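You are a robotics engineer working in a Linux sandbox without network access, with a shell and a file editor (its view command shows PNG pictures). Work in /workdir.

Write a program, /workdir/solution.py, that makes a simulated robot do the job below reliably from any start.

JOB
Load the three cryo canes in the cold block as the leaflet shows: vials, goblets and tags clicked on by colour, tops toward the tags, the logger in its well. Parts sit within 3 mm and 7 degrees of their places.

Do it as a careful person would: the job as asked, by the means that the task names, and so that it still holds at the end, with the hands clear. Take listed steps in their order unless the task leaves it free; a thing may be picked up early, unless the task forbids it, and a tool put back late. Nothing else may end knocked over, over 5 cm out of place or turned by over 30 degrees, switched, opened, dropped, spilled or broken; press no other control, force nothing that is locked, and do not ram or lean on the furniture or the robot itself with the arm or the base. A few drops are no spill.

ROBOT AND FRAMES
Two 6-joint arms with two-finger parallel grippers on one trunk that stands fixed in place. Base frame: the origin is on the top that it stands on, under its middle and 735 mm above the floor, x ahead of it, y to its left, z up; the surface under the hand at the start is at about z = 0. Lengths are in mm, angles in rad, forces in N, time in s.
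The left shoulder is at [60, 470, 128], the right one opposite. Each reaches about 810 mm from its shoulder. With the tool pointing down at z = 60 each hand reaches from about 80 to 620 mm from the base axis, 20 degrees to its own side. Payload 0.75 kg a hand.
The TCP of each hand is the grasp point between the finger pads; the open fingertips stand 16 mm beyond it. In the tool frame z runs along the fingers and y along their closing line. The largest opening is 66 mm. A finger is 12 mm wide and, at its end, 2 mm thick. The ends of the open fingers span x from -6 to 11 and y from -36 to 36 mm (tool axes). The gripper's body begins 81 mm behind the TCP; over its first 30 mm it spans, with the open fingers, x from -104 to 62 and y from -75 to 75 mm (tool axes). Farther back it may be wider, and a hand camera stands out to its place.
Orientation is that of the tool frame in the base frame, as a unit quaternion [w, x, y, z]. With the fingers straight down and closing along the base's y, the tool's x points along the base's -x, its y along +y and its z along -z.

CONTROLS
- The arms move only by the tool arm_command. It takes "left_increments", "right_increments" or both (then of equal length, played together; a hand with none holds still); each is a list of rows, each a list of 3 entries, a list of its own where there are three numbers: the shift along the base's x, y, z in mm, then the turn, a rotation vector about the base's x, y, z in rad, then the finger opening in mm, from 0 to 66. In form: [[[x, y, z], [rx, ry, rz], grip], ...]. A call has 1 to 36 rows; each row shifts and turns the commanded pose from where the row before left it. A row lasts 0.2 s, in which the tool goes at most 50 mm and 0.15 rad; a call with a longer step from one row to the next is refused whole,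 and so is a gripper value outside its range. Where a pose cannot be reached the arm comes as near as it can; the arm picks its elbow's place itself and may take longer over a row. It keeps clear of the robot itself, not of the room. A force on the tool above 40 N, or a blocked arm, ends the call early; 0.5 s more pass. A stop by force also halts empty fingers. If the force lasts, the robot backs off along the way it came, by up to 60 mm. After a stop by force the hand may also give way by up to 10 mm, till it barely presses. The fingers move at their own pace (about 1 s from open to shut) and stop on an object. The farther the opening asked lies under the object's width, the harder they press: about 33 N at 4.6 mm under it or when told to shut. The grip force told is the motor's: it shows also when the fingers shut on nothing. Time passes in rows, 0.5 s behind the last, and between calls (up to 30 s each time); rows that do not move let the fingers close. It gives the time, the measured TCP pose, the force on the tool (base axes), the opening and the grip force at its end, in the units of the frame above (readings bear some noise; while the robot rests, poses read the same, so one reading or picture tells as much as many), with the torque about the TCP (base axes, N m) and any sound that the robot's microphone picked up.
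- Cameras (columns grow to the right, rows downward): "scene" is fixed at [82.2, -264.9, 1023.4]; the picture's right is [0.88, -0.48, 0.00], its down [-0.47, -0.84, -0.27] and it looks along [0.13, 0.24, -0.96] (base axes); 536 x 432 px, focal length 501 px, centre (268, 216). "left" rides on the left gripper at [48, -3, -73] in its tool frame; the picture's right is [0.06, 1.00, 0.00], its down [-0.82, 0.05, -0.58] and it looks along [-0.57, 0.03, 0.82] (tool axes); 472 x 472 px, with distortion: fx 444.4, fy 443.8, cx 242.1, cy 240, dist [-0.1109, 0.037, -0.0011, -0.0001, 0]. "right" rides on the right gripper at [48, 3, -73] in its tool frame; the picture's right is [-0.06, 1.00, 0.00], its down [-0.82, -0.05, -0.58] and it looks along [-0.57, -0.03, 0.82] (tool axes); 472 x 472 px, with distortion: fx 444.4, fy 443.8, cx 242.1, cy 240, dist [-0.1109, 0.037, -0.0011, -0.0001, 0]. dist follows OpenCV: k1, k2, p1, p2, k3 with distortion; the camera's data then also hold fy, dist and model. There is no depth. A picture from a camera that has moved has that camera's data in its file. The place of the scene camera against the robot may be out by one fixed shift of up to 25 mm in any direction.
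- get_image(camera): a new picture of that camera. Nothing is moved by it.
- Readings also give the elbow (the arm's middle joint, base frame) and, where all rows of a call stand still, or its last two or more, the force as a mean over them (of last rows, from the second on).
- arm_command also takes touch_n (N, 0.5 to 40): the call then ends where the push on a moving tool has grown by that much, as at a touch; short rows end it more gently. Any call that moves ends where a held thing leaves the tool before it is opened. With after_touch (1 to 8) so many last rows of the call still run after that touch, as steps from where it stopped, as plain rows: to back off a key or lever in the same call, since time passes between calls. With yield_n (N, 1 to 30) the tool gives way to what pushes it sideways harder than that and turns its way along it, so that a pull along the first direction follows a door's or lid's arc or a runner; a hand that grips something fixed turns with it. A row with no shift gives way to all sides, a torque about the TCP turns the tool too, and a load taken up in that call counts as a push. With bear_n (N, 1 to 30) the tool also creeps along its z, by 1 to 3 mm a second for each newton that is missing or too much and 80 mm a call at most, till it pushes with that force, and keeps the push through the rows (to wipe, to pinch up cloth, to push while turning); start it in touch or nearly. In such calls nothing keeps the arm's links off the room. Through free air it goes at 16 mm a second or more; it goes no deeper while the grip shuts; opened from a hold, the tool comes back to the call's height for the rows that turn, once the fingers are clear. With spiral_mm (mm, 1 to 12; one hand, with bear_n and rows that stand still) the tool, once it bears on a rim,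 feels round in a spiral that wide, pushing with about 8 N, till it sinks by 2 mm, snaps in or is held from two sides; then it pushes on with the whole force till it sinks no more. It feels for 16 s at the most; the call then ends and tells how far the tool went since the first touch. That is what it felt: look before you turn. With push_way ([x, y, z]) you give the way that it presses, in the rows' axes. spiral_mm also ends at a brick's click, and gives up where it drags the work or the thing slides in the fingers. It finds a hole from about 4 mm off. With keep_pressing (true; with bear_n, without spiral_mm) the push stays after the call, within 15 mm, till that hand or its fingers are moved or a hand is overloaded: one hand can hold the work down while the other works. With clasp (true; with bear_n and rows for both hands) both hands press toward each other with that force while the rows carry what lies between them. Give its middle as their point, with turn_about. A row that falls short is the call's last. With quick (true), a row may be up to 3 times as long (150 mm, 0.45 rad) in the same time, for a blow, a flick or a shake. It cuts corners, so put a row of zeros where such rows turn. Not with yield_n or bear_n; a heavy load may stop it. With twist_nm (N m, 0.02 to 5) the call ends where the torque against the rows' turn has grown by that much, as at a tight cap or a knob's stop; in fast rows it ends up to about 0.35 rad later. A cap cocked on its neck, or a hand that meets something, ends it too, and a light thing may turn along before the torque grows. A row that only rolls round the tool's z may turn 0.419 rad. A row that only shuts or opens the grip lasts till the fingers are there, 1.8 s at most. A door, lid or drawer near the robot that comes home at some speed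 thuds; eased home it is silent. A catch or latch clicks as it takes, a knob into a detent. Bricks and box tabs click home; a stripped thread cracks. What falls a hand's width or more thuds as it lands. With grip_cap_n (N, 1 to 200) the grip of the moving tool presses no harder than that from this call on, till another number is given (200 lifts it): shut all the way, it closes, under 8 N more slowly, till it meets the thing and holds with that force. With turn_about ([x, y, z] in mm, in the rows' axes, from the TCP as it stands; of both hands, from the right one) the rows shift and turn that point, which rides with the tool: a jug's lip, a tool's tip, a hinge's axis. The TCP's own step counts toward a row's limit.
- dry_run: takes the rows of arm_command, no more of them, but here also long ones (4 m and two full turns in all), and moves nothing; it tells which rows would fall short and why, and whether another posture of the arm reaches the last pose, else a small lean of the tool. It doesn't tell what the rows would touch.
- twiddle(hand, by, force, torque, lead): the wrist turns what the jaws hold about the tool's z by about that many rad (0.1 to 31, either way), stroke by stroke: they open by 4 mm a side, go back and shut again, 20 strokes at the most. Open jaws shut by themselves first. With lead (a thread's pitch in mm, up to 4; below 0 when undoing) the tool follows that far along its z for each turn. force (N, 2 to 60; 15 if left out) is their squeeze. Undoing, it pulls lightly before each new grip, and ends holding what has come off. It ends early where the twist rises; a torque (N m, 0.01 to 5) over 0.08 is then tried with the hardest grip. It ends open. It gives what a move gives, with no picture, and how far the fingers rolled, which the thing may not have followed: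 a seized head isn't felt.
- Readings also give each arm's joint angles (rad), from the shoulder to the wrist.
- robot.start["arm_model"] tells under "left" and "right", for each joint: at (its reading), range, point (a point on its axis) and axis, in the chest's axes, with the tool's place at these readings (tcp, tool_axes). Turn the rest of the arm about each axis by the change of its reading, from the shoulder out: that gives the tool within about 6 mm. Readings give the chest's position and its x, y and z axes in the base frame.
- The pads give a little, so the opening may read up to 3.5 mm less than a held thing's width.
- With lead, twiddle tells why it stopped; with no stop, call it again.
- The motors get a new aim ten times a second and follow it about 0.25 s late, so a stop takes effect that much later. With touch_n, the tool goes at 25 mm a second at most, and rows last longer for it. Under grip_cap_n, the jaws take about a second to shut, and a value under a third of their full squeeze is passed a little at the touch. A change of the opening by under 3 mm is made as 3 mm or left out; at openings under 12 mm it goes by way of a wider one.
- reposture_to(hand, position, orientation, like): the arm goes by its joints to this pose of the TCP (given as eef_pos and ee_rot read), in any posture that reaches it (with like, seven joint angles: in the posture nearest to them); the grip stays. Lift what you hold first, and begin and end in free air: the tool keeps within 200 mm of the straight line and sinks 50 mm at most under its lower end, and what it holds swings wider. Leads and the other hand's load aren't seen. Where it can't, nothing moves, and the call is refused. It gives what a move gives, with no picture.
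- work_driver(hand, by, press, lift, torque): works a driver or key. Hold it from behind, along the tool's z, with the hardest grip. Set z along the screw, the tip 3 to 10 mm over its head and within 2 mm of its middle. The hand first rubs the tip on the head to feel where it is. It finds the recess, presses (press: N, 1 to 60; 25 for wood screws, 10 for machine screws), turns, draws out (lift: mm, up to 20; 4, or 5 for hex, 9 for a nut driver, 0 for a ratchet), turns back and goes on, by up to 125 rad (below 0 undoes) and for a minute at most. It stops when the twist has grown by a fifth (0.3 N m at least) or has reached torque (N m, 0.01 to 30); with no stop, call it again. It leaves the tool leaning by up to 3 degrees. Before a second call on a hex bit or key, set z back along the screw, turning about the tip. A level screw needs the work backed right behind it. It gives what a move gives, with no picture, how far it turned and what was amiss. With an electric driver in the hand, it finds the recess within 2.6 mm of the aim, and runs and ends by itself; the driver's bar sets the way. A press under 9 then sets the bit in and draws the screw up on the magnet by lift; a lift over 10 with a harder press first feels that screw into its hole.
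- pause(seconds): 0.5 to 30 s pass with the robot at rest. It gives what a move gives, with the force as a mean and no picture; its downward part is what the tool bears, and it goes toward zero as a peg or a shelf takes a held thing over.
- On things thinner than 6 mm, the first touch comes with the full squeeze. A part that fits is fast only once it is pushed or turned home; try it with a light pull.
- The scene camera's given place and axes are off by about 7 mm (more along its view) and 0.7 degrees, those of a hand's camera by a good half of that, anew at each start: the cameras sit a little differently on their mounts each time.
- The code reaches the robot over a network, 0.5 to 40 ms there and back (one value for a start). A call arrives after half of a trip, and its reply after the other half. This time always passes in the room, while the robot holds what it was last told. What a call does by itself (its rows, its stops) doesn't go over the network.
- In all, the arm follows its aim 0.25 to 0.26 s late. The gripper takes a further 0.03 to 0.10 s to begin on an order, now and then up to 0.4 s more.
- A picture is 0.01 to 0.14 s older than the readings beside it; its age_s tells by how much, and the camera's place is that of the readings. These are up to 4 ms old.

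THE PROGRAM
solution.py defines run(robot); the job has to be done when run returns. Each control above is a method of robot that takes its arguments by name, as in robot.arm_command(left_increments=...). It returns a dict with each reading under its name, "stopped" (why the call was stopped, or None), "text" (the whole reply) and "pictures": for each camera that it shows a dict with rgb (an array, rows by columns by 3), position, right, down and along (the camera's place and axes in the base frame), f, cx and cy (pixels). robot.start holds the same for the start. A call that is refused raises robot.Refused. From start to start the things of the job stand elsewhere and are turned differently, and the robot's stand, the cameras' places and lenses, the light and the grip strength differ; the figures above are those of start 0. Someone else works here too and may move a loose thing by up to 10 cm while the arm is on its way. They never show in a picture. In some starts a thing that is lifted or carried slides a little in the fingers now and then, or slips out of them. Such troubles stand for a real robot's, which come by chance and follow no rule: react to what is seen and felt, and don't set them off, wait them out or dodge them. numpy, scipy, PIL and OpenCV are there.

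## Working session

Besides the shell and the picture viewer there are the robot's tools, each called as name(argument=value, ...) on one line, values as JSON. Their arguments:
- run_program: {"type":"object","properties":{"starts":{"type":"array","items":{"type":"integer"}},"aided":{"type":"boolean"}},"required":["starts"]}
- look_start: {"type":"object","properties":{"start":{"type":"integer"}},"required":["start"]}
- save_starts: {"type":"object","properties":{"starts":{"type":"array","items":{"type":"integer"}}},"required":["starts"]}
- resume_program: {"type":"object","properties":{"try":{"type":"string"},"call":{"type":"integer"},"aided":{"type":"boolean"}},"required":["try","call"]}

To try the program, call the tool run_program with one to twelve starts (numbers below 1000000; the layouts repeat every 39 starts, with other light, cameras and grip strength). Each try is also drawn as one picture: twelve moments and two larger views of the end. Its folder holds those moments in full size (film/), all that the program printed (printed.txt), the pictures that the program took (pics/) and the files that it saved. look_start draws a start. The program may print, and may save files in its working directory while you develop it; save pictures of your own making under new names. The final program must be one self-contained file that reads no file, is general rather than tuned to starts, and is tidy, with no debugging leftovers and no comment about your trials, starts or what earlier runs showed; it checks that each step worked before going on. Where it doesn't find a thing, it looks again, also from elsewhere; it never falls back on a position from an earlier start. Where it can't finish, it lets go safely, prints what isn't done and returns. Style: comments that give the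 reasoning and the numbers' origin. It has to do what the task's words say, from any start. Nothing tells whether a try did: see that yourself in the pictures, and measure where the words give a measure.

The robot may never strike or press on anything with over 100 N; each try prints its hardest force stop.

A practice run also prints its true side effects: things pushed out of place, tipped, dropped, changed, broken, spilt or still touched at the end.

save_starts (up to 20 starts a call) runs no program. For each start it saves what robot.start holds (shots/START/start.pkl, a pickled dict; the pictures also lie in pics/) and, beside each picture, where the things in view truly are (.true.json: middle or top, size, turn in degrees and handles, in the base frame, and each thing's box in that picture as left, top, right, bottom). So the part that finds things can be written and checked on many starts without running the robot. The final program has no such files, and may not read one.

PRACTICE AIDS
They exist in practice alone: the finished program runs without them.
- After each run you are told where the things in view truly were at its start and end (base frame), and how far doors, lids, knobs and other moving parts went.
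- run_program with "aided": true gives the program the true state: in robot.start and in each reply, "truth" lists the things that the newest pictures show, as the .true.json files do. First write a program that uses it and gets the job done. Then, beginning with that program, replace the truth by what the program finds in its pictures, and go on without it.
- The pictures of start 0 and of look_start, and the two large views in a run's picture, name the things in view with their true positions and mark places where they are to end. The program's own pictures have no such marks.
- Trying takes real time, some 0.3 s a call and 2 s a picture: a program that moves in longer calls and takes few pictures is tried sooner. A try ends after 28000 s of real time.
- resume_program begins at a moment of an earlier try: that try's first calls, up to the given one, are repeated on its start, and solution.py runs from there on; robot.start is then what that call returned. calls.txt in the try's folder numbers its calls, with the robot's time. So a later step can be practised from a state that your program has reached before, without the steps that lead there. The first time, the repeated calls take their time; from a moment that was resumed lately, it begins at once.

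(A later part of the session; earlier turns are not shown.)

```bash
cd /workdir && ls && cat build.sh && wc -l src/*.py dev/*.py && cat src/10_head.py src/20_arm.py
```

```text
build.sh
dev
lib.py
mont.py
pics
runs
shots
solution.py
src
start0
util.py
v
#!/bin/sh
# usage: build.sh [extra dev files]  -> lib.py (library only) and solution.py
cd /workdir; cat src/*.py > lib.py; cat lib.py "$@" > solution.py
   82 src/10_head.py
  291 src/20_arm.py
  213 src/30_model.py
  279 src/40_see.py
   34 src/60_room.py
   59 dev/ba.py
   61 dev/base.py
   33 dev/e1.py
   38 dev/e2.py
   45 dev/fing.py
   38 dev/kit.py
    5 dev/show.py
   16 dev/stub.py
   62 dev/survey.py
   11 dev/t1.py
   10 dev/t2.py
   16 dev/t3.py
   21 dev/t4.py
   13 dev/t5.py
   15 dev/t6.py
   17 dev/t7.py
   12 dev/t8.py
  210 dev/vis.py
   20 dev/wrap.py
 1601 total
"""Load three cryo canes in the cold block as the leaflet shows.

All poses are 4 x 4 matrices in the kit's frame: z up from the table, the lanes along y with their
colour marks toward +y, x away from the robot. Lengths are in mm, angles in rad, forces in N.

The arms' readings are degrees off the truth, so every hand picture is matched against a model of
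the kit, and each match corrects a model of that arm's errors. The sizes of the kit and its parts
were measured by matching this model to hand pictures taken from many sides.
"""
import itertools

import cv2
import numpy as np
from scipy.linalg import block_diag
from scipy.ndimage import gaussian_filter1d, maximum_filter1d
from scipy.spatial.transform import Rotation


# ---------------------------------------------------------------- geometry

def rot_x(a):
    c, s = np.cos(a), np.sin(a)
    return np.array([[1.0, 0, 0], [0, c, -s], [0, s, c]])


def rot_y(a):
    c, s = np.cos(a), np.sin(a)
    return np.array([[c, 0, s], [0, 1.0, 0], [-s, 0, c]])


def rot_z(a):
    c, s = np.cos(a), np.sin(a)
    return np.array([[c, -s, 0], [s, c, 0], [0, 0, 1.0]])


def pose(place=(0, 0, 0), turn=None):
    T = np.eye(4)
    T[:3, 3] = place
    if turn is not None:
        T[:3, :3] = turn
    return T


def inverse(T):
    return pose(-T[:3, :3].T @ T[:3, 3], T[:3, :3].T)


def apply(T, points):
    return np.asarray(points, float) @ T[:3, :3].T + T[:3, 3]


def nudge(T, step):
    """T shifted by step[:3] and turned about its own origin by the rotation vector step[3:]."""
    return pose(T[:3, 3] + step[:3], cv2.Rodrigues(np.array(step[3:], float))[0] @ T[:3, :3])


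def gap(A, B):
    """The step that nudges B to A."""
    return np.r_[A[:3, 3] - B[:3, 3], Rotation.from_matrix(A[:3, :3] @ B[:3, :3].T).as_rotvec()]


def raised(T, height):
    return pose((0, 0, height)) @ T


def unit(v):
    return v / (np.linalg.norm(v, axis=-1, keepdims=True) + 1e-12)


def spread(mm, degrees):
    """Covariance of a pose step from standard deviations (one for all axes, or one each)."""
    return np.diag(np.r_[np.ones(3) * mm, np.ones(3) * np.radians(degrees)] ** 2)


def hand_turn(yaw, lean=0.0):
    """Fingers down, the camera looking along the heading yaw, the tips leaning that way by lean."""
    return rot_z(yaw) @ rot_y(np.pi - lean)


class Trouble(Exception):
    """A step did not work out; the caller looks again and retries."""


# ---------------------------------------------------------------- the arms

SIDES = {'left': -1.0, 'right': 1.0}
# Link lengths and joint ranges as robot.start["arm_model"] gives them.
UPPER_ARM = np.array([59.55, 0.0, 300.0])
FOREARM, HAND = 300.0, 199.7
LOWEST = np.array([-3.054, -1.815, 0.035, -3.054, -1.83, -3.054])
HIGHEST = np.array([3.054, 1.222, 3.107, 3.054, 2.199, 3.054])
# Planned postures stay clear of the stops, of the stretched elbow and of the straight wrist.
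PLAN_LOWEST = np.array([-1.6, -1.3, 0.55, -2.6, 0.2, -2.97])
PLAN_HIGHEST = np.array([1.9, 1.15, 2.85, 2.6, 2.12, 2.97])
# "The hand's pose" is always that of the point midway between the fingertips, with the tool's axes.
TIP = pose((3.6, 0, 16.2))
# Joint stiffness in N m per rad, from the force that a commanded overshoot makes on the block.
STIFFNESS = np.array([90.0, 500.0, 450.0, 22.0, 70.0, 22.0])
# A joint breaks loose and stops again within about this much of where it is sent.
JUDDER = np.array([1.5, 2.0, 2.5, 2.5, 3.5, 2.5]) * 1e-3


def shoulder(side):
    return np.array([60.0, -470.0 * side, 128.0])


def chain(side, q):
    """The TCP's pose, the joints' axes and a point on each, in the base frame."""
    turn = rot_z(side * q[0])
    upper = turn @ rot_y(q[1])
    fore = upper @ rot_y(q[2])
    roll = fore @ rot_z(side * q[3])
    tool = roll @ rot_y(q[4]) @ rot_z(side * q[5])
    root = shoulder(side)
    elbow = root + upper @ UPPER_ARM
    wrist = elbow + FOREARM * fore[:, 2]
    axes = np.array([side * turn[:, 2], turn[:, 1], turn[:, 1],
                     side * fore[:, 2], roll[:, 1], side * tool[:, 2]])
    points = np.array([root, root, elbow, wrist, wrist, wrist])
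    return pose(wrist + HAND * tool[:, 2], tool), axes, points


def joints_for(side, tcp):
    """The elbow-up posture for a pose of the TCP, or None if it is out of reach."""
    wrist = tcp[:3, 3] - HAND * tcp[:3, 2] - shoulder(side)
    upper, crank = np.linalg.norm(UPPER_ARM), np.arctan2(UPPER_ARM[0], UPPER_ARM[2])
    cosine = (wrist @ wrist - upper ** 2 - FOREARM ** 2) / (2 * upper * FOREARM)
    if abs(cosine) > 1:
        return None
    bend, heading = np.arccos(cosine), np.arctan2(wrist[1], wrist[0])
    lift = (np.arctan2(np.hypot(wrist[0], wrist[1]), wrist[2]) - crank
            - np.arctan2(FOREARM * np.sin(bend), upper + FOREARM * cosine))
    rest = (rot_z(heading) @ rot_y(lift + bend + crank)).T @ tcp[:3, :3]
    return np.array([side * heading, lift, bend + crank, side * np.arctan2(rest[1, 2], rest[0, 2]),
                     np.arccos(np.clip(rest[2, 2], -1, 1)), side * np.arctan2(rest[2, 1], -rest[2, 0])])


def jacobian(side, q, at=TIP):
    tcp, axes, points = chain(side, q)
    return np.r_[np.cross(axes, (tcp @ at)[:3, 3] - points).T, axes.T]


def weight_torques(side, q):
    """Rough torques of the arm's own weight (N m); only their trend with the posture matters."""
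    tcp, axes, points = chain(side, q)
    masses = np.array([points[2], points[3], points[3] + 110 * tcp[:3, 2]])
    newtons = np.array([[8, 7, 9]] * 2 + [[0, 7, 9]] + [[0, 0, 9]] * 3)
    levers = np.einsum('jm,jmc->jc', newtons, masses[None] - points[:, None]) / 1000
    return levers[:, 0] * axes[:, 1] - levers[:, 1] * axes[:, 0]


class Calibration:
    """Kalman filter for where each hand truly is in the kit's frame, given its joint readings.

    The state is the robot's pose and, for each arm, six groups of six: the error of its foot, the
    joints' offsets, gain errors and flex under weight, the error of the hand's seat, and a local
    rest that fades as the arm moves on.
    """
    USUAL = np.array([0.7, 0.2, 1.8, 0.0, 1.2, 0.0])
    LOCAL = spread(0.9, 0.25)
    FADE = 0.6  # joint travel over which the local rest is forgotten

    def __init__(self, base, doubt):
        self.base = base
        per_arm = block_diag(spread(1.5, 0.2), np.diag(np.array([10, 20, 25, 45, 45, 45]) ** 2 / 1e6),
                             np.eye(6) * 0.006 ** 2, np.diag(np.array([0, 1, 1.5, 3, 3, 0]) ** 2 / 1e6),
                             spread(1.5, 0.5), self.LOCAL)
        self.cov = block_diag(doubt, per_arm, per_arm)
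        self.state = np.zeros(len(self.cov))
        self.last_seen = {}

    @staticmethod
    def rows(side):
        return np.r_[0:6, np.arange(36) + (6 if side < 0 else 42)]

    def hand(self, side, q, state=None):
        state = self.state[self.rows(side)] if state is None else state
        robot, foot, offset, gain, flex, seat, local = state.reshape(7, 6)
        true_q = q + offset + gain * (q - self.USUAL) + flex * weight_torques(side, q)
        root = pose(shoulder(side))
        hand = nudge(root, foot) @ inverse(root) @ chain(side, true_q)[0] @ nudge(TIP, seat)
        return nudge(nudge(self.base, robot) @ hand, local)

    def expect(self, side, q, mount):
        """The camera's expected pose, its covariance, and its slope in the state."""
        local = self.rows(side)[-6:]
        keep = np.exp(-(np.linalg.norm((q - self.last_seen.get(side, q)) * [1, 1, 1, .4, .4, .3])
                        / self.FADE) ** 1.5)
        self.last_seen[side] = q.copy()
        self.state[local] *= keep
        self.cov[local] *= keep
        self.cov[:, local] *= keep
        self.cov[np.ix_(local, local)] += (1 - keep ** 2) * self.LOCAL + spread(0.25, 0.06)
        rows = self.rows(side)
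        camera = self.hand(side, q) @ mount
        slope = np.zeros((6, len(self.state)))
        for row, step in zip(rows, np.eye(len(rows)) * 1e-5):
            slope[:, row] = gap(self.hand(side, q, self.state[rows] + step) @ mount, camera) * 1e5
        return camera, slope @ self.cov @ slope.T, slope

    def correct(self, side, q, mount, slope, camera, cov):
        """Take over a camera pose and covariance that were fitted with expect()'s as the prior."""
        prior = slope @ self.cov @ slope.T
        gain = self.cov @ slope.T @ np.linalg.inv(prior)
        for _ in range(3):
            self.state += gain @ gap(camera, self.hand(side, q) @ mount)
        self.cov -= gain @ (prior - cov) @ gain.T
        self.cov = (self.cov + self.cov.T) / 2


class Arm:
    """One arm. The robot takes only steps of its commanded pose, so that pose is tracked here.

    A soft joint with friction rests behind its command: by its sag, plus or minus a dead band,
    depending on the way it last moved. Both grow with its load and are learned from each free move.
    """

    def __init__(self, robot, name):
        self.robot, self.name, self.side = robot, name, SIDES[name]
        self.calibration = None
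        self.mount = None
        self.grip = 66.0
        self.sounds = []
        self.read(robot.start)
        self.command = self.q.copy()
        # Per joint, in mrad: constant, sag per N m, dead band, dead band per N m.
        self.lag_terms = np.array([[0, 0, 2, 0], [0, -2.2, 5, 1.1], [0, -1.7, 4, 0.8],
                                   [0, -8, 4, 0], [0, -8, 4, 0], [0, 0, 2.5, 0]], float)
        self.lag_cov = np.tile(np.diag([2.0, 0.7, 2.0, 0.5]) ** 2, (6, 1, 1))

    def read(self, reply):
        self.reply = reply
        q = np.delete(np.array(reply[self.name + '_joint angles'], float), 2)
        # The TCP's place is given more finely than the joint angles are, so let it refine them.
        J = jacobian(self.side, q, np.eye(4))[:3]
        miss = np.array(reply[self.name + '_eef_pos']) - chain(self.side, q)[0][:3, 3]
        self.q = q + J.T @ np.linalg.solve(J @ J.T + 2e4 * np.eye(3), miss)
        self.opening = float(reply[self.name + '_opening'])
        self.force = np.array(reply.get(self.name + '_mean force', reply[self.name + '_contact_force']))

    def hand(self, q=None):
        return self.calibration.hand(self.side, self.q if q is None else q)

    def posture(self, hand):
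        """The joint readings at which the hand truly has this pose, or None if there are none."""
        base = nudge(self.calibration.base, self.calibration.state[:6])
        tcp = inverse(base) @ hand @ inverse(TIP)
        for _ in range(3):
            q = joints_for(self.side, tcp)
            if q is None:
                return None
            tcp = tcp @ TIP @ inverse(self.hand(q)) @ hand @ inverse(TIP)
        q = joints_for(self.side, tcp)
        if q is None or np.any(q < LOWEST + 0.03) or np.any(q > HIGHEST - 0.03):
            return None
        return q

    def lag_basis(self, q, way):
        load = weight_torques(self.side, q)
        return np.c_[np.ones(6), load, way, way * np.abs(load)]

    def lag(self, q, way):
        return (self.lag_basis(q, way) * self.lag_terms).sum(1) / 1000

    def learn_lag(self, moved):
        basis = self.lag_basis(self.q, np.sign(moved))
        surprise = 1000 * (self.command - self.q - self.lag(self.q, np.sign(moved)))
        for j in np.flatnonzero((np.abs(moved) > 0.012) & (np.abs(surprise) < 20)):
            cov = self.lag_cov[j] + np.diag([0.3, 0.02, 0.2, 0.02]) ** 2
            gain = cov @ basis[j] / (basis[j] @ cov @ basis[j] + (1000 * JUDDER[j]) ** 2)
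            self.lag_terms[j] += gain * surprise[j]
            self.lag_cov[j] = cov - np.outer(gain, basis[j] @ cov)

    def anchor(self, q):
        """Make the commanded pose known: this control sets it outright."""
        tcp = chain(self.side, q)[0]
        turn = np.roll(Rotation.from_matrix(tcp[:3, :3]).as_quat(), 1)
        self.read(self.robot.reposture_to(hand=self.name, position=tcp[:3, 3].tolist(),
                                          orientation=turn.tolist(), like=np.insert(q, 2, 0).tolist()))
        self.command = q.copy()

    def send(self, commands, rest=0):
        """Step the command through these postures, one row each unless a row would be too long."""
        rows, last = [], self.command
        for command in commands:
            command = np.clip(command, LOWEST + 0.005, HIGHEST - 0.005)
            for count in itertools.count(1):
                tcps = [chain(self.side, last + (command - last) * k / count)[0] for k in range(count + 1)]
                steps = np.array([gap(b, a) for a, b in zip(tcps, tcps[1:])])
                if (np.linalg.norm(steps.reshape(-1, 2, 3), axis=2) < [45, 0.145]).all():
                    break
            rows += [[step[:3].tolist(), step[3:].tolist(), self.grip] for step in steps]
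            last = command
        rows += [[[0, 0, 0], [0, 0, 0], self.grip]] * rest
        for first in range(0, len(rows), 36):
            self.read(self.robot.arm_command(**{self.name + '_increments': rows[first:first + 36]}))
            if self.reply['stopped']:
                # After a stop the robot takes the measured pose as the commanded one.
                self.command = self.q.copy()
                return False
        self.command = last
        return True

    def follow(self, postures, rest=0):
        """Move through these joint readings, with each joint commanded ahead by its lag."""
        q, command, commands, moved = self.q, self.command, [], np.zeros(6)
        for goal in postures:
            moving = np.abs(goal - q) > 1e-3
            way = np.sign(goal - q)
            if not commands:
                # Take up most of the dead bands first, so that all joints start together.
                ready = q + self.lag(q, 0.6 * way)
                commands.append(np.where(moving & (way * (ready - command) > 0), ready, command))
            command = np.where(moving, goal + self.lag(goal, way), command)
            moved = np.where(moving, goal - q + moved * (np.sign(moved) == way), moved)
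            q = np.where(moving, goal, q)
            commands.append(command)
        if not self.send(commands, rest):
            raise Trouble(f'the {self.name} arm was stopped: {self.reply["stopped"]}')
        return moved

    def slide(self, goal, step=12.0, free=True, rest=0):
        """Move the hand to goal along a straight line, about step mm a row."""
        start = self.hand()
        way = gap(goal, start)
        count = int(max(np.linalg.norm(way[:3]) / step, np.linalg.norm(way[3:]) / 0.1)) + 1
        postures = [self.posture(nudge(start, way * (k + 1) / count)) for k in range(count)]
        if any(q is None for q in postures):
            raise Trouble(f'out of the {self.name} arm\'s reach')
        moved = self.follow(postures, rest)
        if free:
            self.learn_lag(moved)

    def settle(self, goal, within, lever=25.0, tries=8):
        """Trim the pose till it is within so many mm, a turn counting as it does at lever mm.

        Every joint that moves adds its judder, so only those are moved that are worth it.
        """
        weights = np.array([1, 1, 0.7, lever, lever, lever])
        to_base = np.kron(np.eye(2), self.calibration.base[:3, :3].T)
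        for attempt in range(tries + 1):
            error = weights * (to_base @ gap(goal, self.hand()))
            if np.linalg.norm(error) < within or attempt == tries:
                return np.linalg.norm(error)
            J = weights[:, None] * jacobian(self.side, self.q)
            best = np.inf
            for chosen in itertools.product((0, 1), repeat=6):
                if any(chosen):
                    part = J * chosen
                    trial = np.linalg.solve(part.T @ part + 200 * np.eye(6), part.T @ error)
                    cost = np.sum((error - J @ trial) ** 2) + np.sum((part * JUDDER) ** 2)
                    if cost < best:
                        best, step = cost, trial
            way = np.sign(step)
            # A joint that stuck short of its aim is pushed on by at least what it still lacks.
            push = np.maximum(way * (self.q + step + self.lag(self.q, way) - self.command), np.abs(step))
            if not self.send([self.command + way * push]):
                raise Trouble(f'the {self.name} arm was stopped: {self.reply["stopped"]}')

        self.grip = float(opening)
        self.send([], rest=1)

    def bear(self, goal, newtons):
        """Command the hand to goal and as far beyond as presses straight down with that force."""
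        q = self.posture(goal)
        if q is None:
            raise Trouble(f'out of the {self.name} arm\'s reach')
        beyond = jacobian(self.side, q)[2] * -newtons / 1000 / STIFFNESS
        way = np.clip((q + beyond - self.q) / 0.004, -1, 1)
        command = q + beyond + self.lag(q, way)
        return self.send([(self.command + command) / 2, command], rest=3)
```

```bash
cd /workdir && cat src/30_model.py src/60_room.py
```

```text
# ---------------------------------------------------------------- shapes of things

# Typical colour of each material, lit from above and from the side. Only the direction of the step
# between two of them is used, to tell which way an edge in a picture should run.
PALETTE = {
    'table': ((185, 185, 182), (185, 185, 182)), 'mat': ((112, 130, 138), (70, 85, 92)),
    'steel': ((160, 163, 168), (90, 98, 108)), 'hole': ((70, 72, 80), (70, 72, 80)),
    'white': ((205, 205, 202), (140, 140, 138)), 'paper': ((185, 185, 182), (185, 185, 182)),
    'red cane': ((190, 75, 68), (120, 25, 22)), 'red': ((175, 35, 30), (150, 28, 24)),
    'blue cane': ((80, 125, 190), (22, 50, 125)), 'blue': ((30, 70, 160), (24, 55, 135)),
    'green cane': ((80, 165, 110), (20, 90, 45)), 'green': ((30, 125, 55), (22, 100, 42)),
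    'tube': ((190, 192, 190), (175, 178, 176)), 'pink': ((200, 150, 160), (185, 135, 145)),
    'black': ((35, 35, 36), (22, 22, 22)), 'yellow': ((160, 135, 30), (150, 125, 25))}
MATERIAL = {name: i for i, name in enumerate(PALETTE)}
SHADES = np.array(list(PALETTE.values()), float)
HUES = ('red', 'blue', 'green', 'yellow')
HUE_OF = np.array([HUES.index(name.split()[0]) if name.split()[0] in HUES else -1 for name in PALETTE])


def box(material, xs, ys, zs, top_xs=None, top_ys=None):
    """A box by its corners; a smaller top makes a chamfer."""
    corners = []
    for (x0, x1), (y0, y1), z in ((sorted(xs), sorted(ys), zs[0]),
                                  (sorted(top_xs or xs), sorted(top_ys or ys), zs[1])):
        corners += [[x0, y0, z], [x1, y0, z], [x1, y1, z], [x0, y1, z]]
    return MATERIAL[material], corners


def rod(material, radius, z0, z1, x=0.0, y=0.0):
    return MATERIAL[material], x, y, z0, z1, radius


class Shape:
    """Boxes and rods (along z), with samples of their edges and the means to cast rays on them."""
    BOX_EDGES = [(i + a, (i + 1) % 4 + a) for i in range(4) for a in (0, 4)] + [(i, i + 4) for i in range(4)]

    def __init__(self, boxes=(), rods=()):
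        self.rods = list(rods)
        self.materials = np.array([material for material, _ in boxes], int)
        corners = np.array([corners for _, corners in boxes], float).reshape(-1, 8, 3)
        sides = unit(np.cross(corners[:, [1, 2, 3, 0]] - corners[:, :4], corners[:, 4:] - corners[:, :4]))
        self.normals = np.concatenate([sides, np.tile([[0, 0, -1.0], [0, 0, 1]], (len(corners), 1, 1))], 1)
        self.offsets = (self.normals * corners[:, [0, 1, 2, 3, 0, 4]]).sum(2)
        self.low, self.high = corners.min(1), corners.max(1)
        edges = []
        for a, b in ((c[i], c[j]) for c in corners for i, j in self.BOX_EDGES):
            length = np.linalg.norm(b - a)
            if length > 2.4:
                edges.append(self.line(a, b, 2.5 if length < 40 else 5.0))
        for _, x, y, z0, z1, radius in self.rods:
            a = np.linspace(0, 2 * np.pi, int(max(12, 4 * radius)), endpoint=False)
            cos, sin, one = np.cos(a), np.sin(a), np.ones(len(a))
            edges += [np.c_[x + radius * cos, y + radius * sin, z * one, -sin, cos, 0 * one, radius * one]
                      for z in (z0, z1)]
        self.fixed_edges = np.concatenate(edges)
        self.bounds = np.array([self.fixed_edges[:, :3].min(0), self.fixed_edges[:, :3].max(0)])

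    @staticmethod
    def line(a, b, step):
        """Rows of: point, direction, length of the whole edge."""
        length = np.linalg.norm(b - a)
        count = int(np.ceil(length / step))
        along = (np.arange(count)[:, None] + 0.5) / count
        return np.c_[a + along * (b - a), np.tile(np.r_[(b - a) / length, length], (count, 1))]

    def edges(self, eye):
        edges = [self.fixed_edges]
        for _, x, y, z0, z1, radius in self.rods:
            toward = np.arctan2(eye[1] - y, eye[0] - x)
            aside = np.arccos(min(radius / np.hypot(eye[0] - x, eye[1] - y), 1))
            for a in (toward - aside, toward + aside):
                foot = np.array([x + radius * np.cos(a), y + radius * np.sin(a), z0])
                edges.append(self.line(foot, foot + [0, 0, z1 - z0], 1.6))
        return np.concatenate(edges)

    def cast(self, eye, rays):
        """Distance, material and normal of each ray's first hit."""
        depth = np.full(len(rays), np.inf)
        material, normal = np.zeros(len(rays), int), np.zeros((len(rays), 3))
        rays = np.where(np.abs(rays) < 1e-9, 1e-9, rays)
        if len(self.low):
            middles = (self.low + self.high) / 2 - eye
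            radii = np.linalg.norm(self.high - self.low, axis=1) / 2
            ray, which = np.nonzero((middles ** 2).sum(1) - (rays @ middles.T) ** 2 < radii ** 2)
            facing = np.einsum('nfc,nc->nf', self.normals[which], rays[ray])
            facing[np.abs(facing) < 1e-9] = 1e-9
            planes = (self.offsets - self.normals @ eye)[which] / facing
            entries = np.where(facing < 0, planes, -np.inf)
            face, entry = entries.argmax(1), entries.max(1)
            hit = np.flatnonzero((entry > 0) & (entry < np.where(facing > 0, planes, np.inf).min(1)))
            hit = hit[np.argsort(-entry[hit])]  # the nearest is written last
            depth[ray[hit]] = entry[hit]
            material[ray[hit]] = self.materials[which[hit]]
            normal[ray[hit]] = self.normals[which[hit], face[hit]]
        for made_of, x, y, z0, z1, radius in self.rods:
            start = eye[:2] - [x, y]
            a, b = (rays[:, :2] ** 2).sum(1), rays[:, :2] @ start
            root = np.sqrt(np.maximum(b * b - a * (start @ start - radius ** 2), 0))
            ends = np.sort(np.array([[z0], [z1]]) / rays[:, 2] - eye[2] / rays[:, 2], axis=0)
            entry = np.maximum((-b - root) / a, ends[0])
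            hit = (entry < np.minimum((root - b) / a, ends[1])) & (entry > 0) & (entry < depth)
            on_side = (entry > ends[0])[hit, None]
            depth[hit], material[hit] = entry[hit], made_of
            normal[hit, :2] = (start + rays[hit, :2] * entry[hit, None]) / radius * on_side
            normal[hit, 2:] = -np.sign(rays[hit, 2:]) * ~on_side
        return depth, material, normal

    def distance(self, points):
        """Distance of each point from the shape, below zero inside; chamfers are left out."""
        nearest = np.full(len(points), np.inf)
        if len(self.low):
            out = np.maximum(self.low - points[:, None], points[:, None] - self.high)
            nearest = (np.linalg.norm(np.maximum(out, 0), axis=2) + np.minimum(out.max(2), 0)).min(1)
        for _, x, y, z0, z1, radius in self.rods:
            out = np.c_[np.hypot(points[:, 0] - x, points[:, 1] - y) - radius,
                        np.maximum(z0 - points[:, 2], points[:, 2] - z1)]
            nearest = np.minimum(nearest, np.linalg.norm(np.maximum(out, 0), axis=1) + np.minimum(out.max(1), 0))
        return nearest


class Body:
    def __init__(self, shape, at=None):
        self.shape = shape
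        self.pose = np.eye(4) if at is None else at.copy()


# ---------------------------------------------------------------- the kit

MAT_TOP, BLOCK_TOP = 8.0, 30.0
LANES = {'red': 205.0, 'blue': 241.0, 'green': 277.0}  # x of each lane's middle
LANE_Y = 20.0
WELL = (308.0, -105.0)
RACK = {'red': -225.0, 'blue': -265.0, 'green': -185.0}  # y at which the canes come, on two rails
RACK_X, RAIL_TOP = 325.0, 16.0
# A cane's frame: x toward its stud, z up from its underside.
STRIP, STUD_X, STUD_TOP = 1.5, 136.0, 9.5
VIAL_SEATS = (98.0, 45.0, -8.0, -61.0, -114.0)
GOBLET_SEATS = (60.0, -68.0)
VIAL_PRONGS, GOBLET_PRONGS, PRONG_TOP = 17.5, 40.0, 11.5
TUBE_RADIUS = 6.5


def kit_shape():
    # The mat's and the block's edges are rounded, so they show a millimetre inside their sizes.
    boxes = [box('mat', (170.8, 479), (-359.3, 398.7), (0, MAT_TOP)),
             box('steel', (183.9, 322.1), (-139, 179), (MAT_TOP, BLOCK_TOP))]
    for colour, x in LANES.items():
        rim = (BLOCK_TOP - 0.01, BLOCK_TOP + 2.8)
        for s in (-1, 1):
            end = LANE_Y + s * 145.9
            boxes += [box('steel', (x + s * 8.9, x + s * 12.25), (LANE_Y - 147.3, LANE_Y + 147.3), rim,
                          top_xs=(x + s * 10.35, x + s * 12.25)),
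                      box('steel', (x - 12.25, x + 12.25), (end, end + s * 3.3), rim,
                          top_ys=(end + s * 1.4, end + s * 3.3))]
        boxes.append(box(colour, (x - 11, x + 11), (170.7, 178.7), (BLOCK_TOP, BLOCK_TOP + 0.5)))
    boxes += [box('white', (x - 4.9, x + 4.9), (-284.7, -165.3), (MAT_TOP, RAIL_TOP)) for x in (235, 415)]
    # Chocks for ten vials and two goblets.
    for a, b in itertools.product((-1, 1), repeat=2):
        chock = (MAT_TOP, MAT_TOP + 6.7)
        for x, y in itertools.product(range(230, 399, 42), (235, 315)):
            boxes.append(box('white', (x + b * 7, x + b * 9.7), (y + a * 15.1, y + a * 20.9), chock))
        for x in (257, 397):
            boxes.append(box('white', (x + a * 37.1, x + a * 42.9), (-315 + b * 7, -315 + b * 9.7), chock))
    top = BLOCK_TOP + 11.5
    return Shape(boxes, [rod('steel', 12.7, BLOCK_TOP, top, *WELL), rod('hole', 10, top - 0.1, top + 0.01, *WELL)])


def cane_shape(colour):
    material = colour + ' cane'
    seats, prongs, stop = ((GOBLET_SEATS, GOBLET_PRONGS, 60.4) if colour == 'green'
                           else (VIAL_SEATS, VIAL_PRONGS, 24.75))
    boxes = [box(material, (-145, 145), (-8.55, 8.55), (0, STRIP))]
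    for x, a in itertools.product(seats, (-1, 1)):
        xs = (x + a * prongs - 2.9, x + a * prongs + 2.9)
        for b in (-1, 1):
            boxes += [box(material, xs, (b * 6.8, b * 8.55), (STRIP - 0.01, 10.35)),
                      box(material, xs, (b * 6.8, b * 8.55), (10.35, PRONG_TOP), top_ys=(b * 7.7, b * 8.55))]
        boxes.append(box(material, (x + a * stop, x + a * (stop + 1.7)), (-5.15, 5.15), (STRIP - 0.01, 5.75),
                         top_xs=(x + a * (stop + 1.1), x + a * (stop + 1.7))))
    return Shape(boxes, [rod(material, 2.87, STRIP, STUD_TOP, STUD_X)])


def round_shape(kind, colour):
    """Vials, goblets, tags and the logger: z runs along the axis from the middle toward the top."""
    return Shape(rods={
        'vial': [rod(colour, 6.5, 12.5, 23.5), rod('tube', 6.25, -9, 12.5), rod('pink', 6.25, -20, -9),
                 rod('tube', 6.25, -23.5, -20)],
        'goblet': [rod(colour, 6.5, -59, 49), rod('tube', 5.3, 49, 59)],
        'tag': [rod(colour, 8, -7, 7), rod('white', 5, 7, 7.1)],
        'logger': [rod('steel', 9, -23, -11), rod('black', 9, -11, 7), rod('yellow', 9, 7, 13),
                   rod('black', 9, 13, 23)]}[kind])


KIT = Body(kit_shape())
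# The leaflet is a card that leans back by 30 degrees behind the mat; taken here as a solid wedge.
LEAFLET = Body(Shape([box('paper', (0, 150), (-195, 230), (0, 312))]), pose((496, 0, 0), rot_y(np.radians(29))))


class Part(Body):
    def __init__(self, kind, colour, at):
        super().__init__(PART_SHAPES[kind, colour], at)
        self.kind, self.colour = kind, colour

    def __str__(self):
        return self.kind if self.kind == 'logger' else f'{self.colour} {self.kind}'


STOCK = {**{('cane', colour): 1 for colour in LANES}, ('vial', 'red'): 5, ('vial', 'blue'): 5,
         ('goblet', 'green'): 2, **{('tag', colour): 1 for colour in LANES}, ('logger', 'yellow'): 1}
PART_SHAPES = {(kind, colour): cane_shape(colour) if kind == 'cane' else round_shape(kind, colour)
               for kind, colour in STOCK}


# ---------------------------------------------------------------- room for the hand

def finger_points(opening):
    """Points on the fingers, which are wedges: the slopes are those of their edges in the pictures."""
    back = np.array([0, 2, 4, 7, 10, 13, 17, 22, 28, 36, 46, 58, 72, 88.0])[:, None, None]
    xs = -5 - 0.365 * back + np.linspace(0, 1, 5)[:, None] * (10 + 0.565 * back)
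    ys = np.minimum(opening / 2 + np.array([0, 0.5, 1]) * (2.2 + 0.43 * back), 75)
    one = np.stack(np.broadcast_arrays(xs, ys, -back), -1).reshape(-1, 3)
    return np.r_[one, one * [1, -1, 1]]


# The gripper's body as the task gives it, kept as wide up to the wrist, and the camera on it.
BODY_POINTS = np.array([*itertools.product(np.linspace(-108, 59, 9), np.linspace(-75, 75, 8), (-97, -127, -160)),
                        *itertools.product((-50, 50), (-50, 50), (-200, -250)),
                        *itertools.product((30, 64), (-22, 0, 22), (-76, -97))], float)


def clearance(points, bodies, enough=30.0):
    """The least distance of the points from the table and the bodies, up to enough."""
    least = min(points[:, 2].min(), enough)
    for body in bodies:
        local = apply(inverse(body.pose), points)
        near = ((local > body.shape.bounds[0] - least) & (local < body.shape.bounds[1] + least)).all(1)
        if near.any():
            least = min(least, body.shape.distance(local[near]).min())
        if least < 0:
            break
    return least


def comfortable(q):
    return q is not None and (q > PLAN_LOWEST).all() and (q < PLAN_HIGHEST).all()
```

```bash
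cd /workdir && cat src/40_see.py
```

```text
# ---------------------------------------------------------------- matching shapes to pictures

class Picture:
    def __init__(self, data):
        self.height, self.width = data['rgb'].shape[:2]
        self.focal = np.array([data['f'], data.get('fy', data['f'])], float)
        self.centre = np.array([data['cx'], data['cy']]) - 0.5
        self.distortion = np.array(data.get('dist', np.zeros(5)), float)
        u, _, vt = np.linalg.svd(np.stack([data['right'], data['down'], data['along']], 1))
        self.pose = pose(data['position'], u @ vt)
        self.image = cv2.GaussianBlur(data['rgb'].astype(np.float32), (0, 0), 0.7)
        self.hidden = np.zeros((self.height, self.width), bool)

    def hide_robot(self):
        """Leave out the robot: it is nearly black, and reaches in from the picture's border."""
        level = self.image.max(2)
        dark = (level < 0.26 * np.percentile(level, 92)).astype(np.uint8)
        _, labels, stats, _ = cv2.connectedComponentsWithStats(
            cv2.morphologyEx(dark, cv2.MORPH_OPEN, np.ones((5, 5), np.uint8)))
        robot = stats[:, cv2.CC_STAT_AREA] > 4000
        robot[0] = False
        self.hidden = cv2.dilate(robot[labels].astype(np.uint8), np.ones((9, 9), np.uint8)) > 0

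    def project(self, points):
        local = (np.asarray(points, float) - self.pose[:3, 3]) @ self.pose[:3, :3]
        xy = np.clip(local[..., :2] / np.maximum(local[..., 2:], 1e-3), -1.3, 1.3)
        x, y = xy[..., 0], xy[..., 1]
        k1, k2, p1, p2, k3 = self.distortion
        r2 = x * x + y * y
        scale = 1 + r2 * (k1 + r2 * (k2 + r2 * k3))
        return np.stack([x * scale + 2 * p1 * x * y + p2 * (r2 + 2 * x * x),
                         y * scale + p1 * (r2 + 2 * y * y) + 2 * p2 * x * y], -1) * self.focal + self.centre

    def rays(self, pixels):
        matrix = np.r_[np.c_[np.diag(self.focal), self.centre], [[0, 0, 1]]]
        xy = cv2.undistortPoints(np.asarray(pixels, float).reshape(-1, 1, 2), matrix, self.distortion)[:, 0]
        return unit(np.c_[xy, np.ones(len(xy))] @ self.pose[:3, :3].T)

    def on_level(self, pixels, z):
        rays = self.rays(pixels)
        return self.pose[:3, 3] + rays * (z - self.pose[2, 3]) / np.minimum(rays[:, 2:], -1e-3)

    def at(self, layer, pixels):
        """The layer's values at the nearest pixels."""
        return layer[np.clip(np.rint(pixels[..., 1]), 0, self.height - 1).astype(int),
                     np.clip(np.rint(pixels[..., 0]), 0, self.width - 1).astype(int)]

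    def shows(self, pixels, margin=3):
        inside = ((pixels > margin) & (pixels < np.array([self.width, self.height]) - 1 - margin)).all(-1)
        return inside & ~self.at(self.hidden, pixels)

    def sample(self, pixels):
        pixels = pixels.astype(np.float32)
        return cv2.remap(self.image, pixels[..., 0], pixels[..., 1], cv2.INTER_LINEAR,
                         borderMode=cv2.BORDER_REPLICATE)


def cast(eye, rays, bodies):
    """Distance, material, normal and body (-1: the table) of what each ray meets first."""
    depth = eye[2] / np.maximum(-rays[:, 2], 1e-6)
    material, normal = np.full(len(rays), MATERIAL['table']), np.tile([0, 0, 1.0], (len(rays), 1))
    owner = np.full(len(rays), -1)
    for index, body in enumerate(bodies):
        middle = apply(body.pose, body.shape.bounds.mean(0)) - eye
        reach = np.linalg.norm(np.diff(body.shape.bounds, axis=0)) / 2
        near = np.flatnonzero(middle @ middle - (rays @ middle) ** 2 < reach ** 2)
        if len(near):
            far, made_of, facing = body.shape.cast(apply(inverse(body.pose), eye), rays[near] @ body.pose[:3, :3])
            first = far < depth[near]
            near = near[first]
            depth[near], material[near], owner[near] = far[first], made_of[first], index
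            normal[near] = facing[first] @ body.pose[:3, :3].T
    return depth, material, normal, owner


class Outline:
    """Points on the model's visible edges, with the step in colour expected across each."""

    def __init__(self, points, tangents, owners, steps, signed):
        self.points, self.tangents, self.owners, self.steps, self.signed = points, tangents, owners, steps, signed

    @classmethod
    def of(cls, picture, bodies, used, shortest):
        eye, rows = picture.pose[:3, 3], []
        for body in used:
            edges = body.shape.edges(apply(inverse(body.pose), eye))
            edges = edges[edges[:, 6] >= shortest]
            rows.append(np.c_[apply(body.pose, edges[:, :3]), edges[:, 3:6] @ body.pose[:3, :3].T,
                              np.full(len(edges), bodies.index(body))])
        rows = np.concatenate(rows)
        rows = rows[picture.shows(picture.project(rows[:, :3])) & ((rows[:, :3] - eye) @ picture.pose[:3, 2] > 20)]
        if not len(rows):
            return None
        points, tangents, owners = rows[:, :3], rows[:, 3:6], rows[:, 6].astype(int)
        pixels, distance = picture.project(points), np.linalg.norm(points - eye, axis=1)
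        along = picture.project(points + 0.1 * tangents) - pixels
        across = unit(along)[:, ::-1] * [-1, 1]
        rays = picture.rays(np.r_[pixels - 0.6 * across, pixels, pixels + 0.6 * across])
        depth, material, normal, owner = (a.reshape(3, len(points), *a.shape[1:]) for a in cast(eye, rays, bodies))
        shade = SHADES[material, (normal[..., 2] < 0.9).astype(int)]
        step = shade[2] - shade[0]
        light = step.mean(1, keepdims=True)
        # Between two materials the hue is trusted more than the brightness, which shadows upset.
        coloured = np.linalg.norm(step - light, axis=1) > 25
        same = material[0] == material[2]
        steps = unit(np.where((coloured & ~same)[:, None], step - 0.9 * light, step))
        signed = same | coloured | (np.abs(light[:, 0]) > 60)
        keep = ((depth[1] > distance - 0.5) & (np.linalg.norm(step, axis=1) > 20)
                & ((owner[0] == owners) | (owner[2] == owners))
                & (np.linalg.norm(along, axis=1) > 0.04 * picture.focal[0] / distance))
        return cls(points[keep], tangents[keep], owners[keep], steps[keep], signed[keep]) if keep.any() else None

    def probe(self, picture, reach):
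        """Edges in the picture within reach pixels across each point.

        Returns the pixels that a point moves across its edge per mm along each axis, and the
        offsets and strengths (0 to 1) of the picture's edges, in steps of half a pixel.
        """
        pixels = picture.project(self.points)
        along = unit(picture.project(self.points + 0.1 * self.tangents) - pixels)
        across = along[:, ::-1] * [-1, 1]
        slopes = np.stack([((picture.project(self.points + 0.1 * axis) - pixels) * across).sum(1) * 10
                           for axis in np.eye(3)], 1)
        line = pixels[:, None] + np.arange(-reach - 1, reach + 1.01, 0.5)[None, :, None] * across[:, None]
        colours = sum(picture.sample(line + aside * along[:, None]) for aside in (-1.5, 0, 1.5)) / 3
        values = np.einsum('nsc,nc->ns', colours, self.steps)
        rise = (values[:, 4:] - values[:, :-4]) / 2
        rise = np.where(self.signed[:, None], rise, 0.8 * np.abs(rise)) * picture.shows(line[:, 2:-2], 1)
        before, here, after = rise[:, :-2], rise[:, 1:-1], rise[:, 2:]
        fine = np.clip(0.5 * (before - after) / np.minimum(before - 2 * here + after, -1e-6), -0.5, 0.5)
        offsets = (np.arange(1, rise.shape[1] - 1) + fine) / 2 - reach
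        peak = (here >= before) & (here > after) & (here > 2)
        return slopes, offsets, peak * np.abs(here) / (np.abs(here) + 6)


RANDOM = np.random.default_rng(0)


def best_shift(J, strengths, reach, so_far, boldness):
    """Annealed sampling for the step, in standard deviations, that lays most edges on edges."""
    some = RANDOM.permutation(len(J))[:500]
    J, strengths = J[some], strengths[some]
    row_starts = np.arange(len(J)) * strengths.shape[1]
    gains, axes = np.linalg.eigh(J.T @ J / len(J))
    best = np.zeros((1, len(so_far)))
    for stage, pixels in enumerate(np.geomspace(reach / 2, 0.8, 9)):
        blur = max(1.0, pixels / 3)
        merit = gaussian_filter1d(maximum_filter1d(strengths, int(2 * blur) * 2 + 1, axis=1), 2 * blur, axis=1)
        merit -= 0.5 * merit.mean(1, keepdims=True)
        merit[:, [0, -1]] = 0
        scatter = np.minimum(boldness * (0.5 if stage else 1.2), pixels / np.sqrt(np.maximum(gains, 1e-9)))
        count = 2500 if stage < 2 and reach > 20 else 600
        trials = np.r_[best, best[RANDOM.integers(len(best), size=count)]
                       + RANDOM.standard_normal((count, len(so_far))) * scatter @ axes.T]
        columns = np.clip(np.rint((trials @ J.T + reach) * 2 - 1), 0, merit.shape[1] - 1).astype(np.int32)
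        scores = merit.ravel()[columns + row_starts].mean(1) - 0.002 * ((trials + so_far) ** 2).sum(1)
        best = trials[np.argsort(-scores)[:40 if stage < 5 else 10]]
    return best[0]


class Match:
    """Moves the camera and bodies in doubts (thing: covariance) till the model's edges fit the picture's.

    score is the share of edge points that found an edge, cov each moved thing's new covariance.
    """

    def __init__(self, picture, bodies, used, doubts, outline=None):
        self.score, self.count, self.cov, self.scores = 0.0, 0, dict(doubts), {}
        movers = list(doubts)
        starts = [thing.pose.copy() for thing in movers]
        root = np.linalg.cholesky(block_diag(*doubts.values()) + 1e-12 * np.eye(6 * len(movers)))
        outline = outline or (lambda shortest: Outline.of(picture, bodies, used, shortest))

        def sensitivity(edges, slopes):
            return np.hstack([np.c_[slopes, np.cross(edges.points - thing.pose[:3, 3], slopes)]
                              * (-1 if thing is picture else (edges.owners == bodies.index(thing))[:, None])
                              for thing in movers]) @ root

        edges = outline(0)
        if edges is None:
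            return
        # Search as widely as the doubts call for; wide searches go by the long edges only.
        unsure = np.median(np.linalg.norm(sensitivity(edges, edges.probe(picture, 1)[0]), axis=1))
        reaches = [r for r, least in ((70, 11), (30, 5), (14, 0)) if unsure >= least] + [5, 3]
        total = np.zeros(len(root))
        for stage, reach in enumerate(reaches):
            if stage or reach > 30:
                edges = (reach > 30 and outline(18)) or outline(0)
                if edges is None:
                    return
            slopes, offsets, strengths = edges.probe(picture, reach)
            J, each = sensitivity(edges, slopes), np.arange(len(slopes))
            step = best_shift(J, strengths, reach, total, 0.4 if stage else 1.0) if reach > 10 else 0 * total
            for width in (2.0, 1.5, 1.0, 1.0, 0.7, 0.7)[2 if reach < 4 else 0:]:
                misses = offsets - (J @ step)[:, None]
                pick = each, (strengths * np.exp(-0.5 * (misses / (1.5 * width)) ** 2)).argmax(1)
                weights = 0.5 * strengths[pick] / (1 + (misses[pick] / width) ** 2) ** 2
                information = J.T @ (J * weights[:, None]) + np.eye(len(total))
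                step = np.linalg.solve(information, J.T @ (weights * offsets[pick]) - total)
            total += step
            for thing, start, shift in zip(movers, starts, (root @ total).reshape(-1, 6)):
                thing.pose = nudge(start, shift)
        found = (strengths[pick] > 0) & (np.abs(offsets[pick] - J @ step) < 1.3)
        self.score, self.count, self.edges, self.found = found.mean(), found.sum(), edges, found
        self.scores = {bodies[i]: found[edges.owners == i].mean() for i in set(edges.owners) if i >= 0}
        cov = root @ np.linalg.inv(information) @ root.T
        self.cov = {thing: cov[6 * k:6 * k + 6, 6 * k:6 * k + 6] for k, thing in enumerate(movers)}


def find_mount(picture, tcp, opening):
    """The camera's pose on the hand, from the outline of the open fingers in its picture.

    The given place is some mm off. The fingers' edges were measured in the hand cameras' pictures.
    """
    lines = []
    for s in (-1, 1):
        near, far = np.array([4.9, s * opening / 2, 0]), np.array([-4.93, s * opening / 2, 0])
        outer = near + [0, s * 2.12, 0]
        for a, b in ((outer + 30 * np.array([0.201, s * 0.429, -1]), outer), (near, far),
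                     (far, far + 45 * np.array([-0.365, s * 0.101, -1]))):
            line = Shape.line(a + 0.08 * (b - a), b - 0.08 * (b - a), np.linalg.norm(b - a) / 22)
            lines.append(np.c_[line[:, :3], s * line[:, 3:6]])
    lines = np.concatenate(lines)

    def outline(_):
        seen = lines[picture.shows(picture.project(lines[:, :3]))]
        return Outline(seen[:, :3], seen[:, 3:], np.full(len(seen), -1), unit(np.ones((len(seen), 3))),
                       np.ones(len(seen), bool))

    given, tries = inverse(tcp @ TIP) @ picture.pose, []
    for _ in range(4):
        picture.pose = given.copy()
        tries.append((Match(picture, [], [], {picture: spread(4, 0.4)}, outline).score, picture.pose))
    return max(tries, key=lambda t: t[0])


def racked_canes():
    return [Part('cane', colour, pose((RACK_X, y, RAIL_TOP))) for colour, y in RACK.items()]


def find_kit(picture):
    """Score and pose of the kit in the frame of the picture's given pose.

    The three canes on their rails are long stripes of red, blue and green. A view from above is
    searched for these at every turn, and the best places are tried with the edges of the whole kit.
    """
    cell, origin = 4.0, np.array([-200.0, -900.0])
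    xs, ys = np.meshgrid(origin[0] + cell * np.arange(275), origin[1] + cell * np.arange(450), indexing='ij')
    pixels = picture.project(np.stack([xs, ys, np.full(xs.shape, RAIL_TOP + 3)], -1))
    logs = np.log(picture.sample(pixels) + 15) * picture.shows(pixels)[..., None]
    layers = {colour: np.clip(logs[..., c] - np.delete(logs, c, -1).max(-1), 0, 0.3).astype(np.float32)
              for colour, c in (('red', 0), ('green', 1), ('blue', 2))}
    middle = np.array([RACK_X, RACK['red'], 0])
    offsets = cell * np.stack(np.meshgrid(*[np.arange(-48, 49)] * 2, indexing='ij'), -1)
    places = []
    for yaw in np.radians(np.arange(-180, 180, 3)):
        local = offsets @ rot_z(yaw)[:2, :2]
        score = 0
        for colour, layer in layers.items():
            aside = np.abs(local[..., 1] + middle[1] - RACK[colour])
            stripe = (np.abs(local[..., 0]) < 145) & (aside < 10)
            around = (np.abs(local[..., 0]) < 175) & (aside < 28) & ~stripe
            kernel = (stripe / stripe.sum() - around / around.sum()).astype(np.float32)
            score = score + np.sqrt(np.maximum(cv2.filter2D(layer, -1, kernel), 0))
        place = origin + cell * np.array(np.unravel_index(score.argmax(), score.shape))
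        places.append((score.max(), pose(np.r_[place, 0], rot_z(yaw)) @ pose(-middle)))
    given, bodies, tries = picture.pose, [KIT, LEAFLET] + racked_canes(), []
    for _, kit in sorted(places, key=lambda p: -p[0])[:4]:
        picture.pose = inverse(kit) @ given
        # The kit lies flat on the table; what is in doubt is its place and turn, seen from the camera.
        swing = np.r_[np.cross([0, 0, 1], picture.pose[:3, 3] - middle), 0, 0, 1] * np.radians(2)
        doubt = spread(12, 0.6) + np.outer(swing, swing)
        score = Match(picture, bodies, [KIT] + bodies[2:], {picture: doubt}).score
        found = given @ inverse(picture.pose)
        level = pose(np.r_[apply(found, middle)[:2], 0], rot_z(np.arctan2(found[1, 0], found[0, 0])))
        tries.append((score, level @ pose(-middle)))
    return max(tries, key=lambda t: t[0])
```

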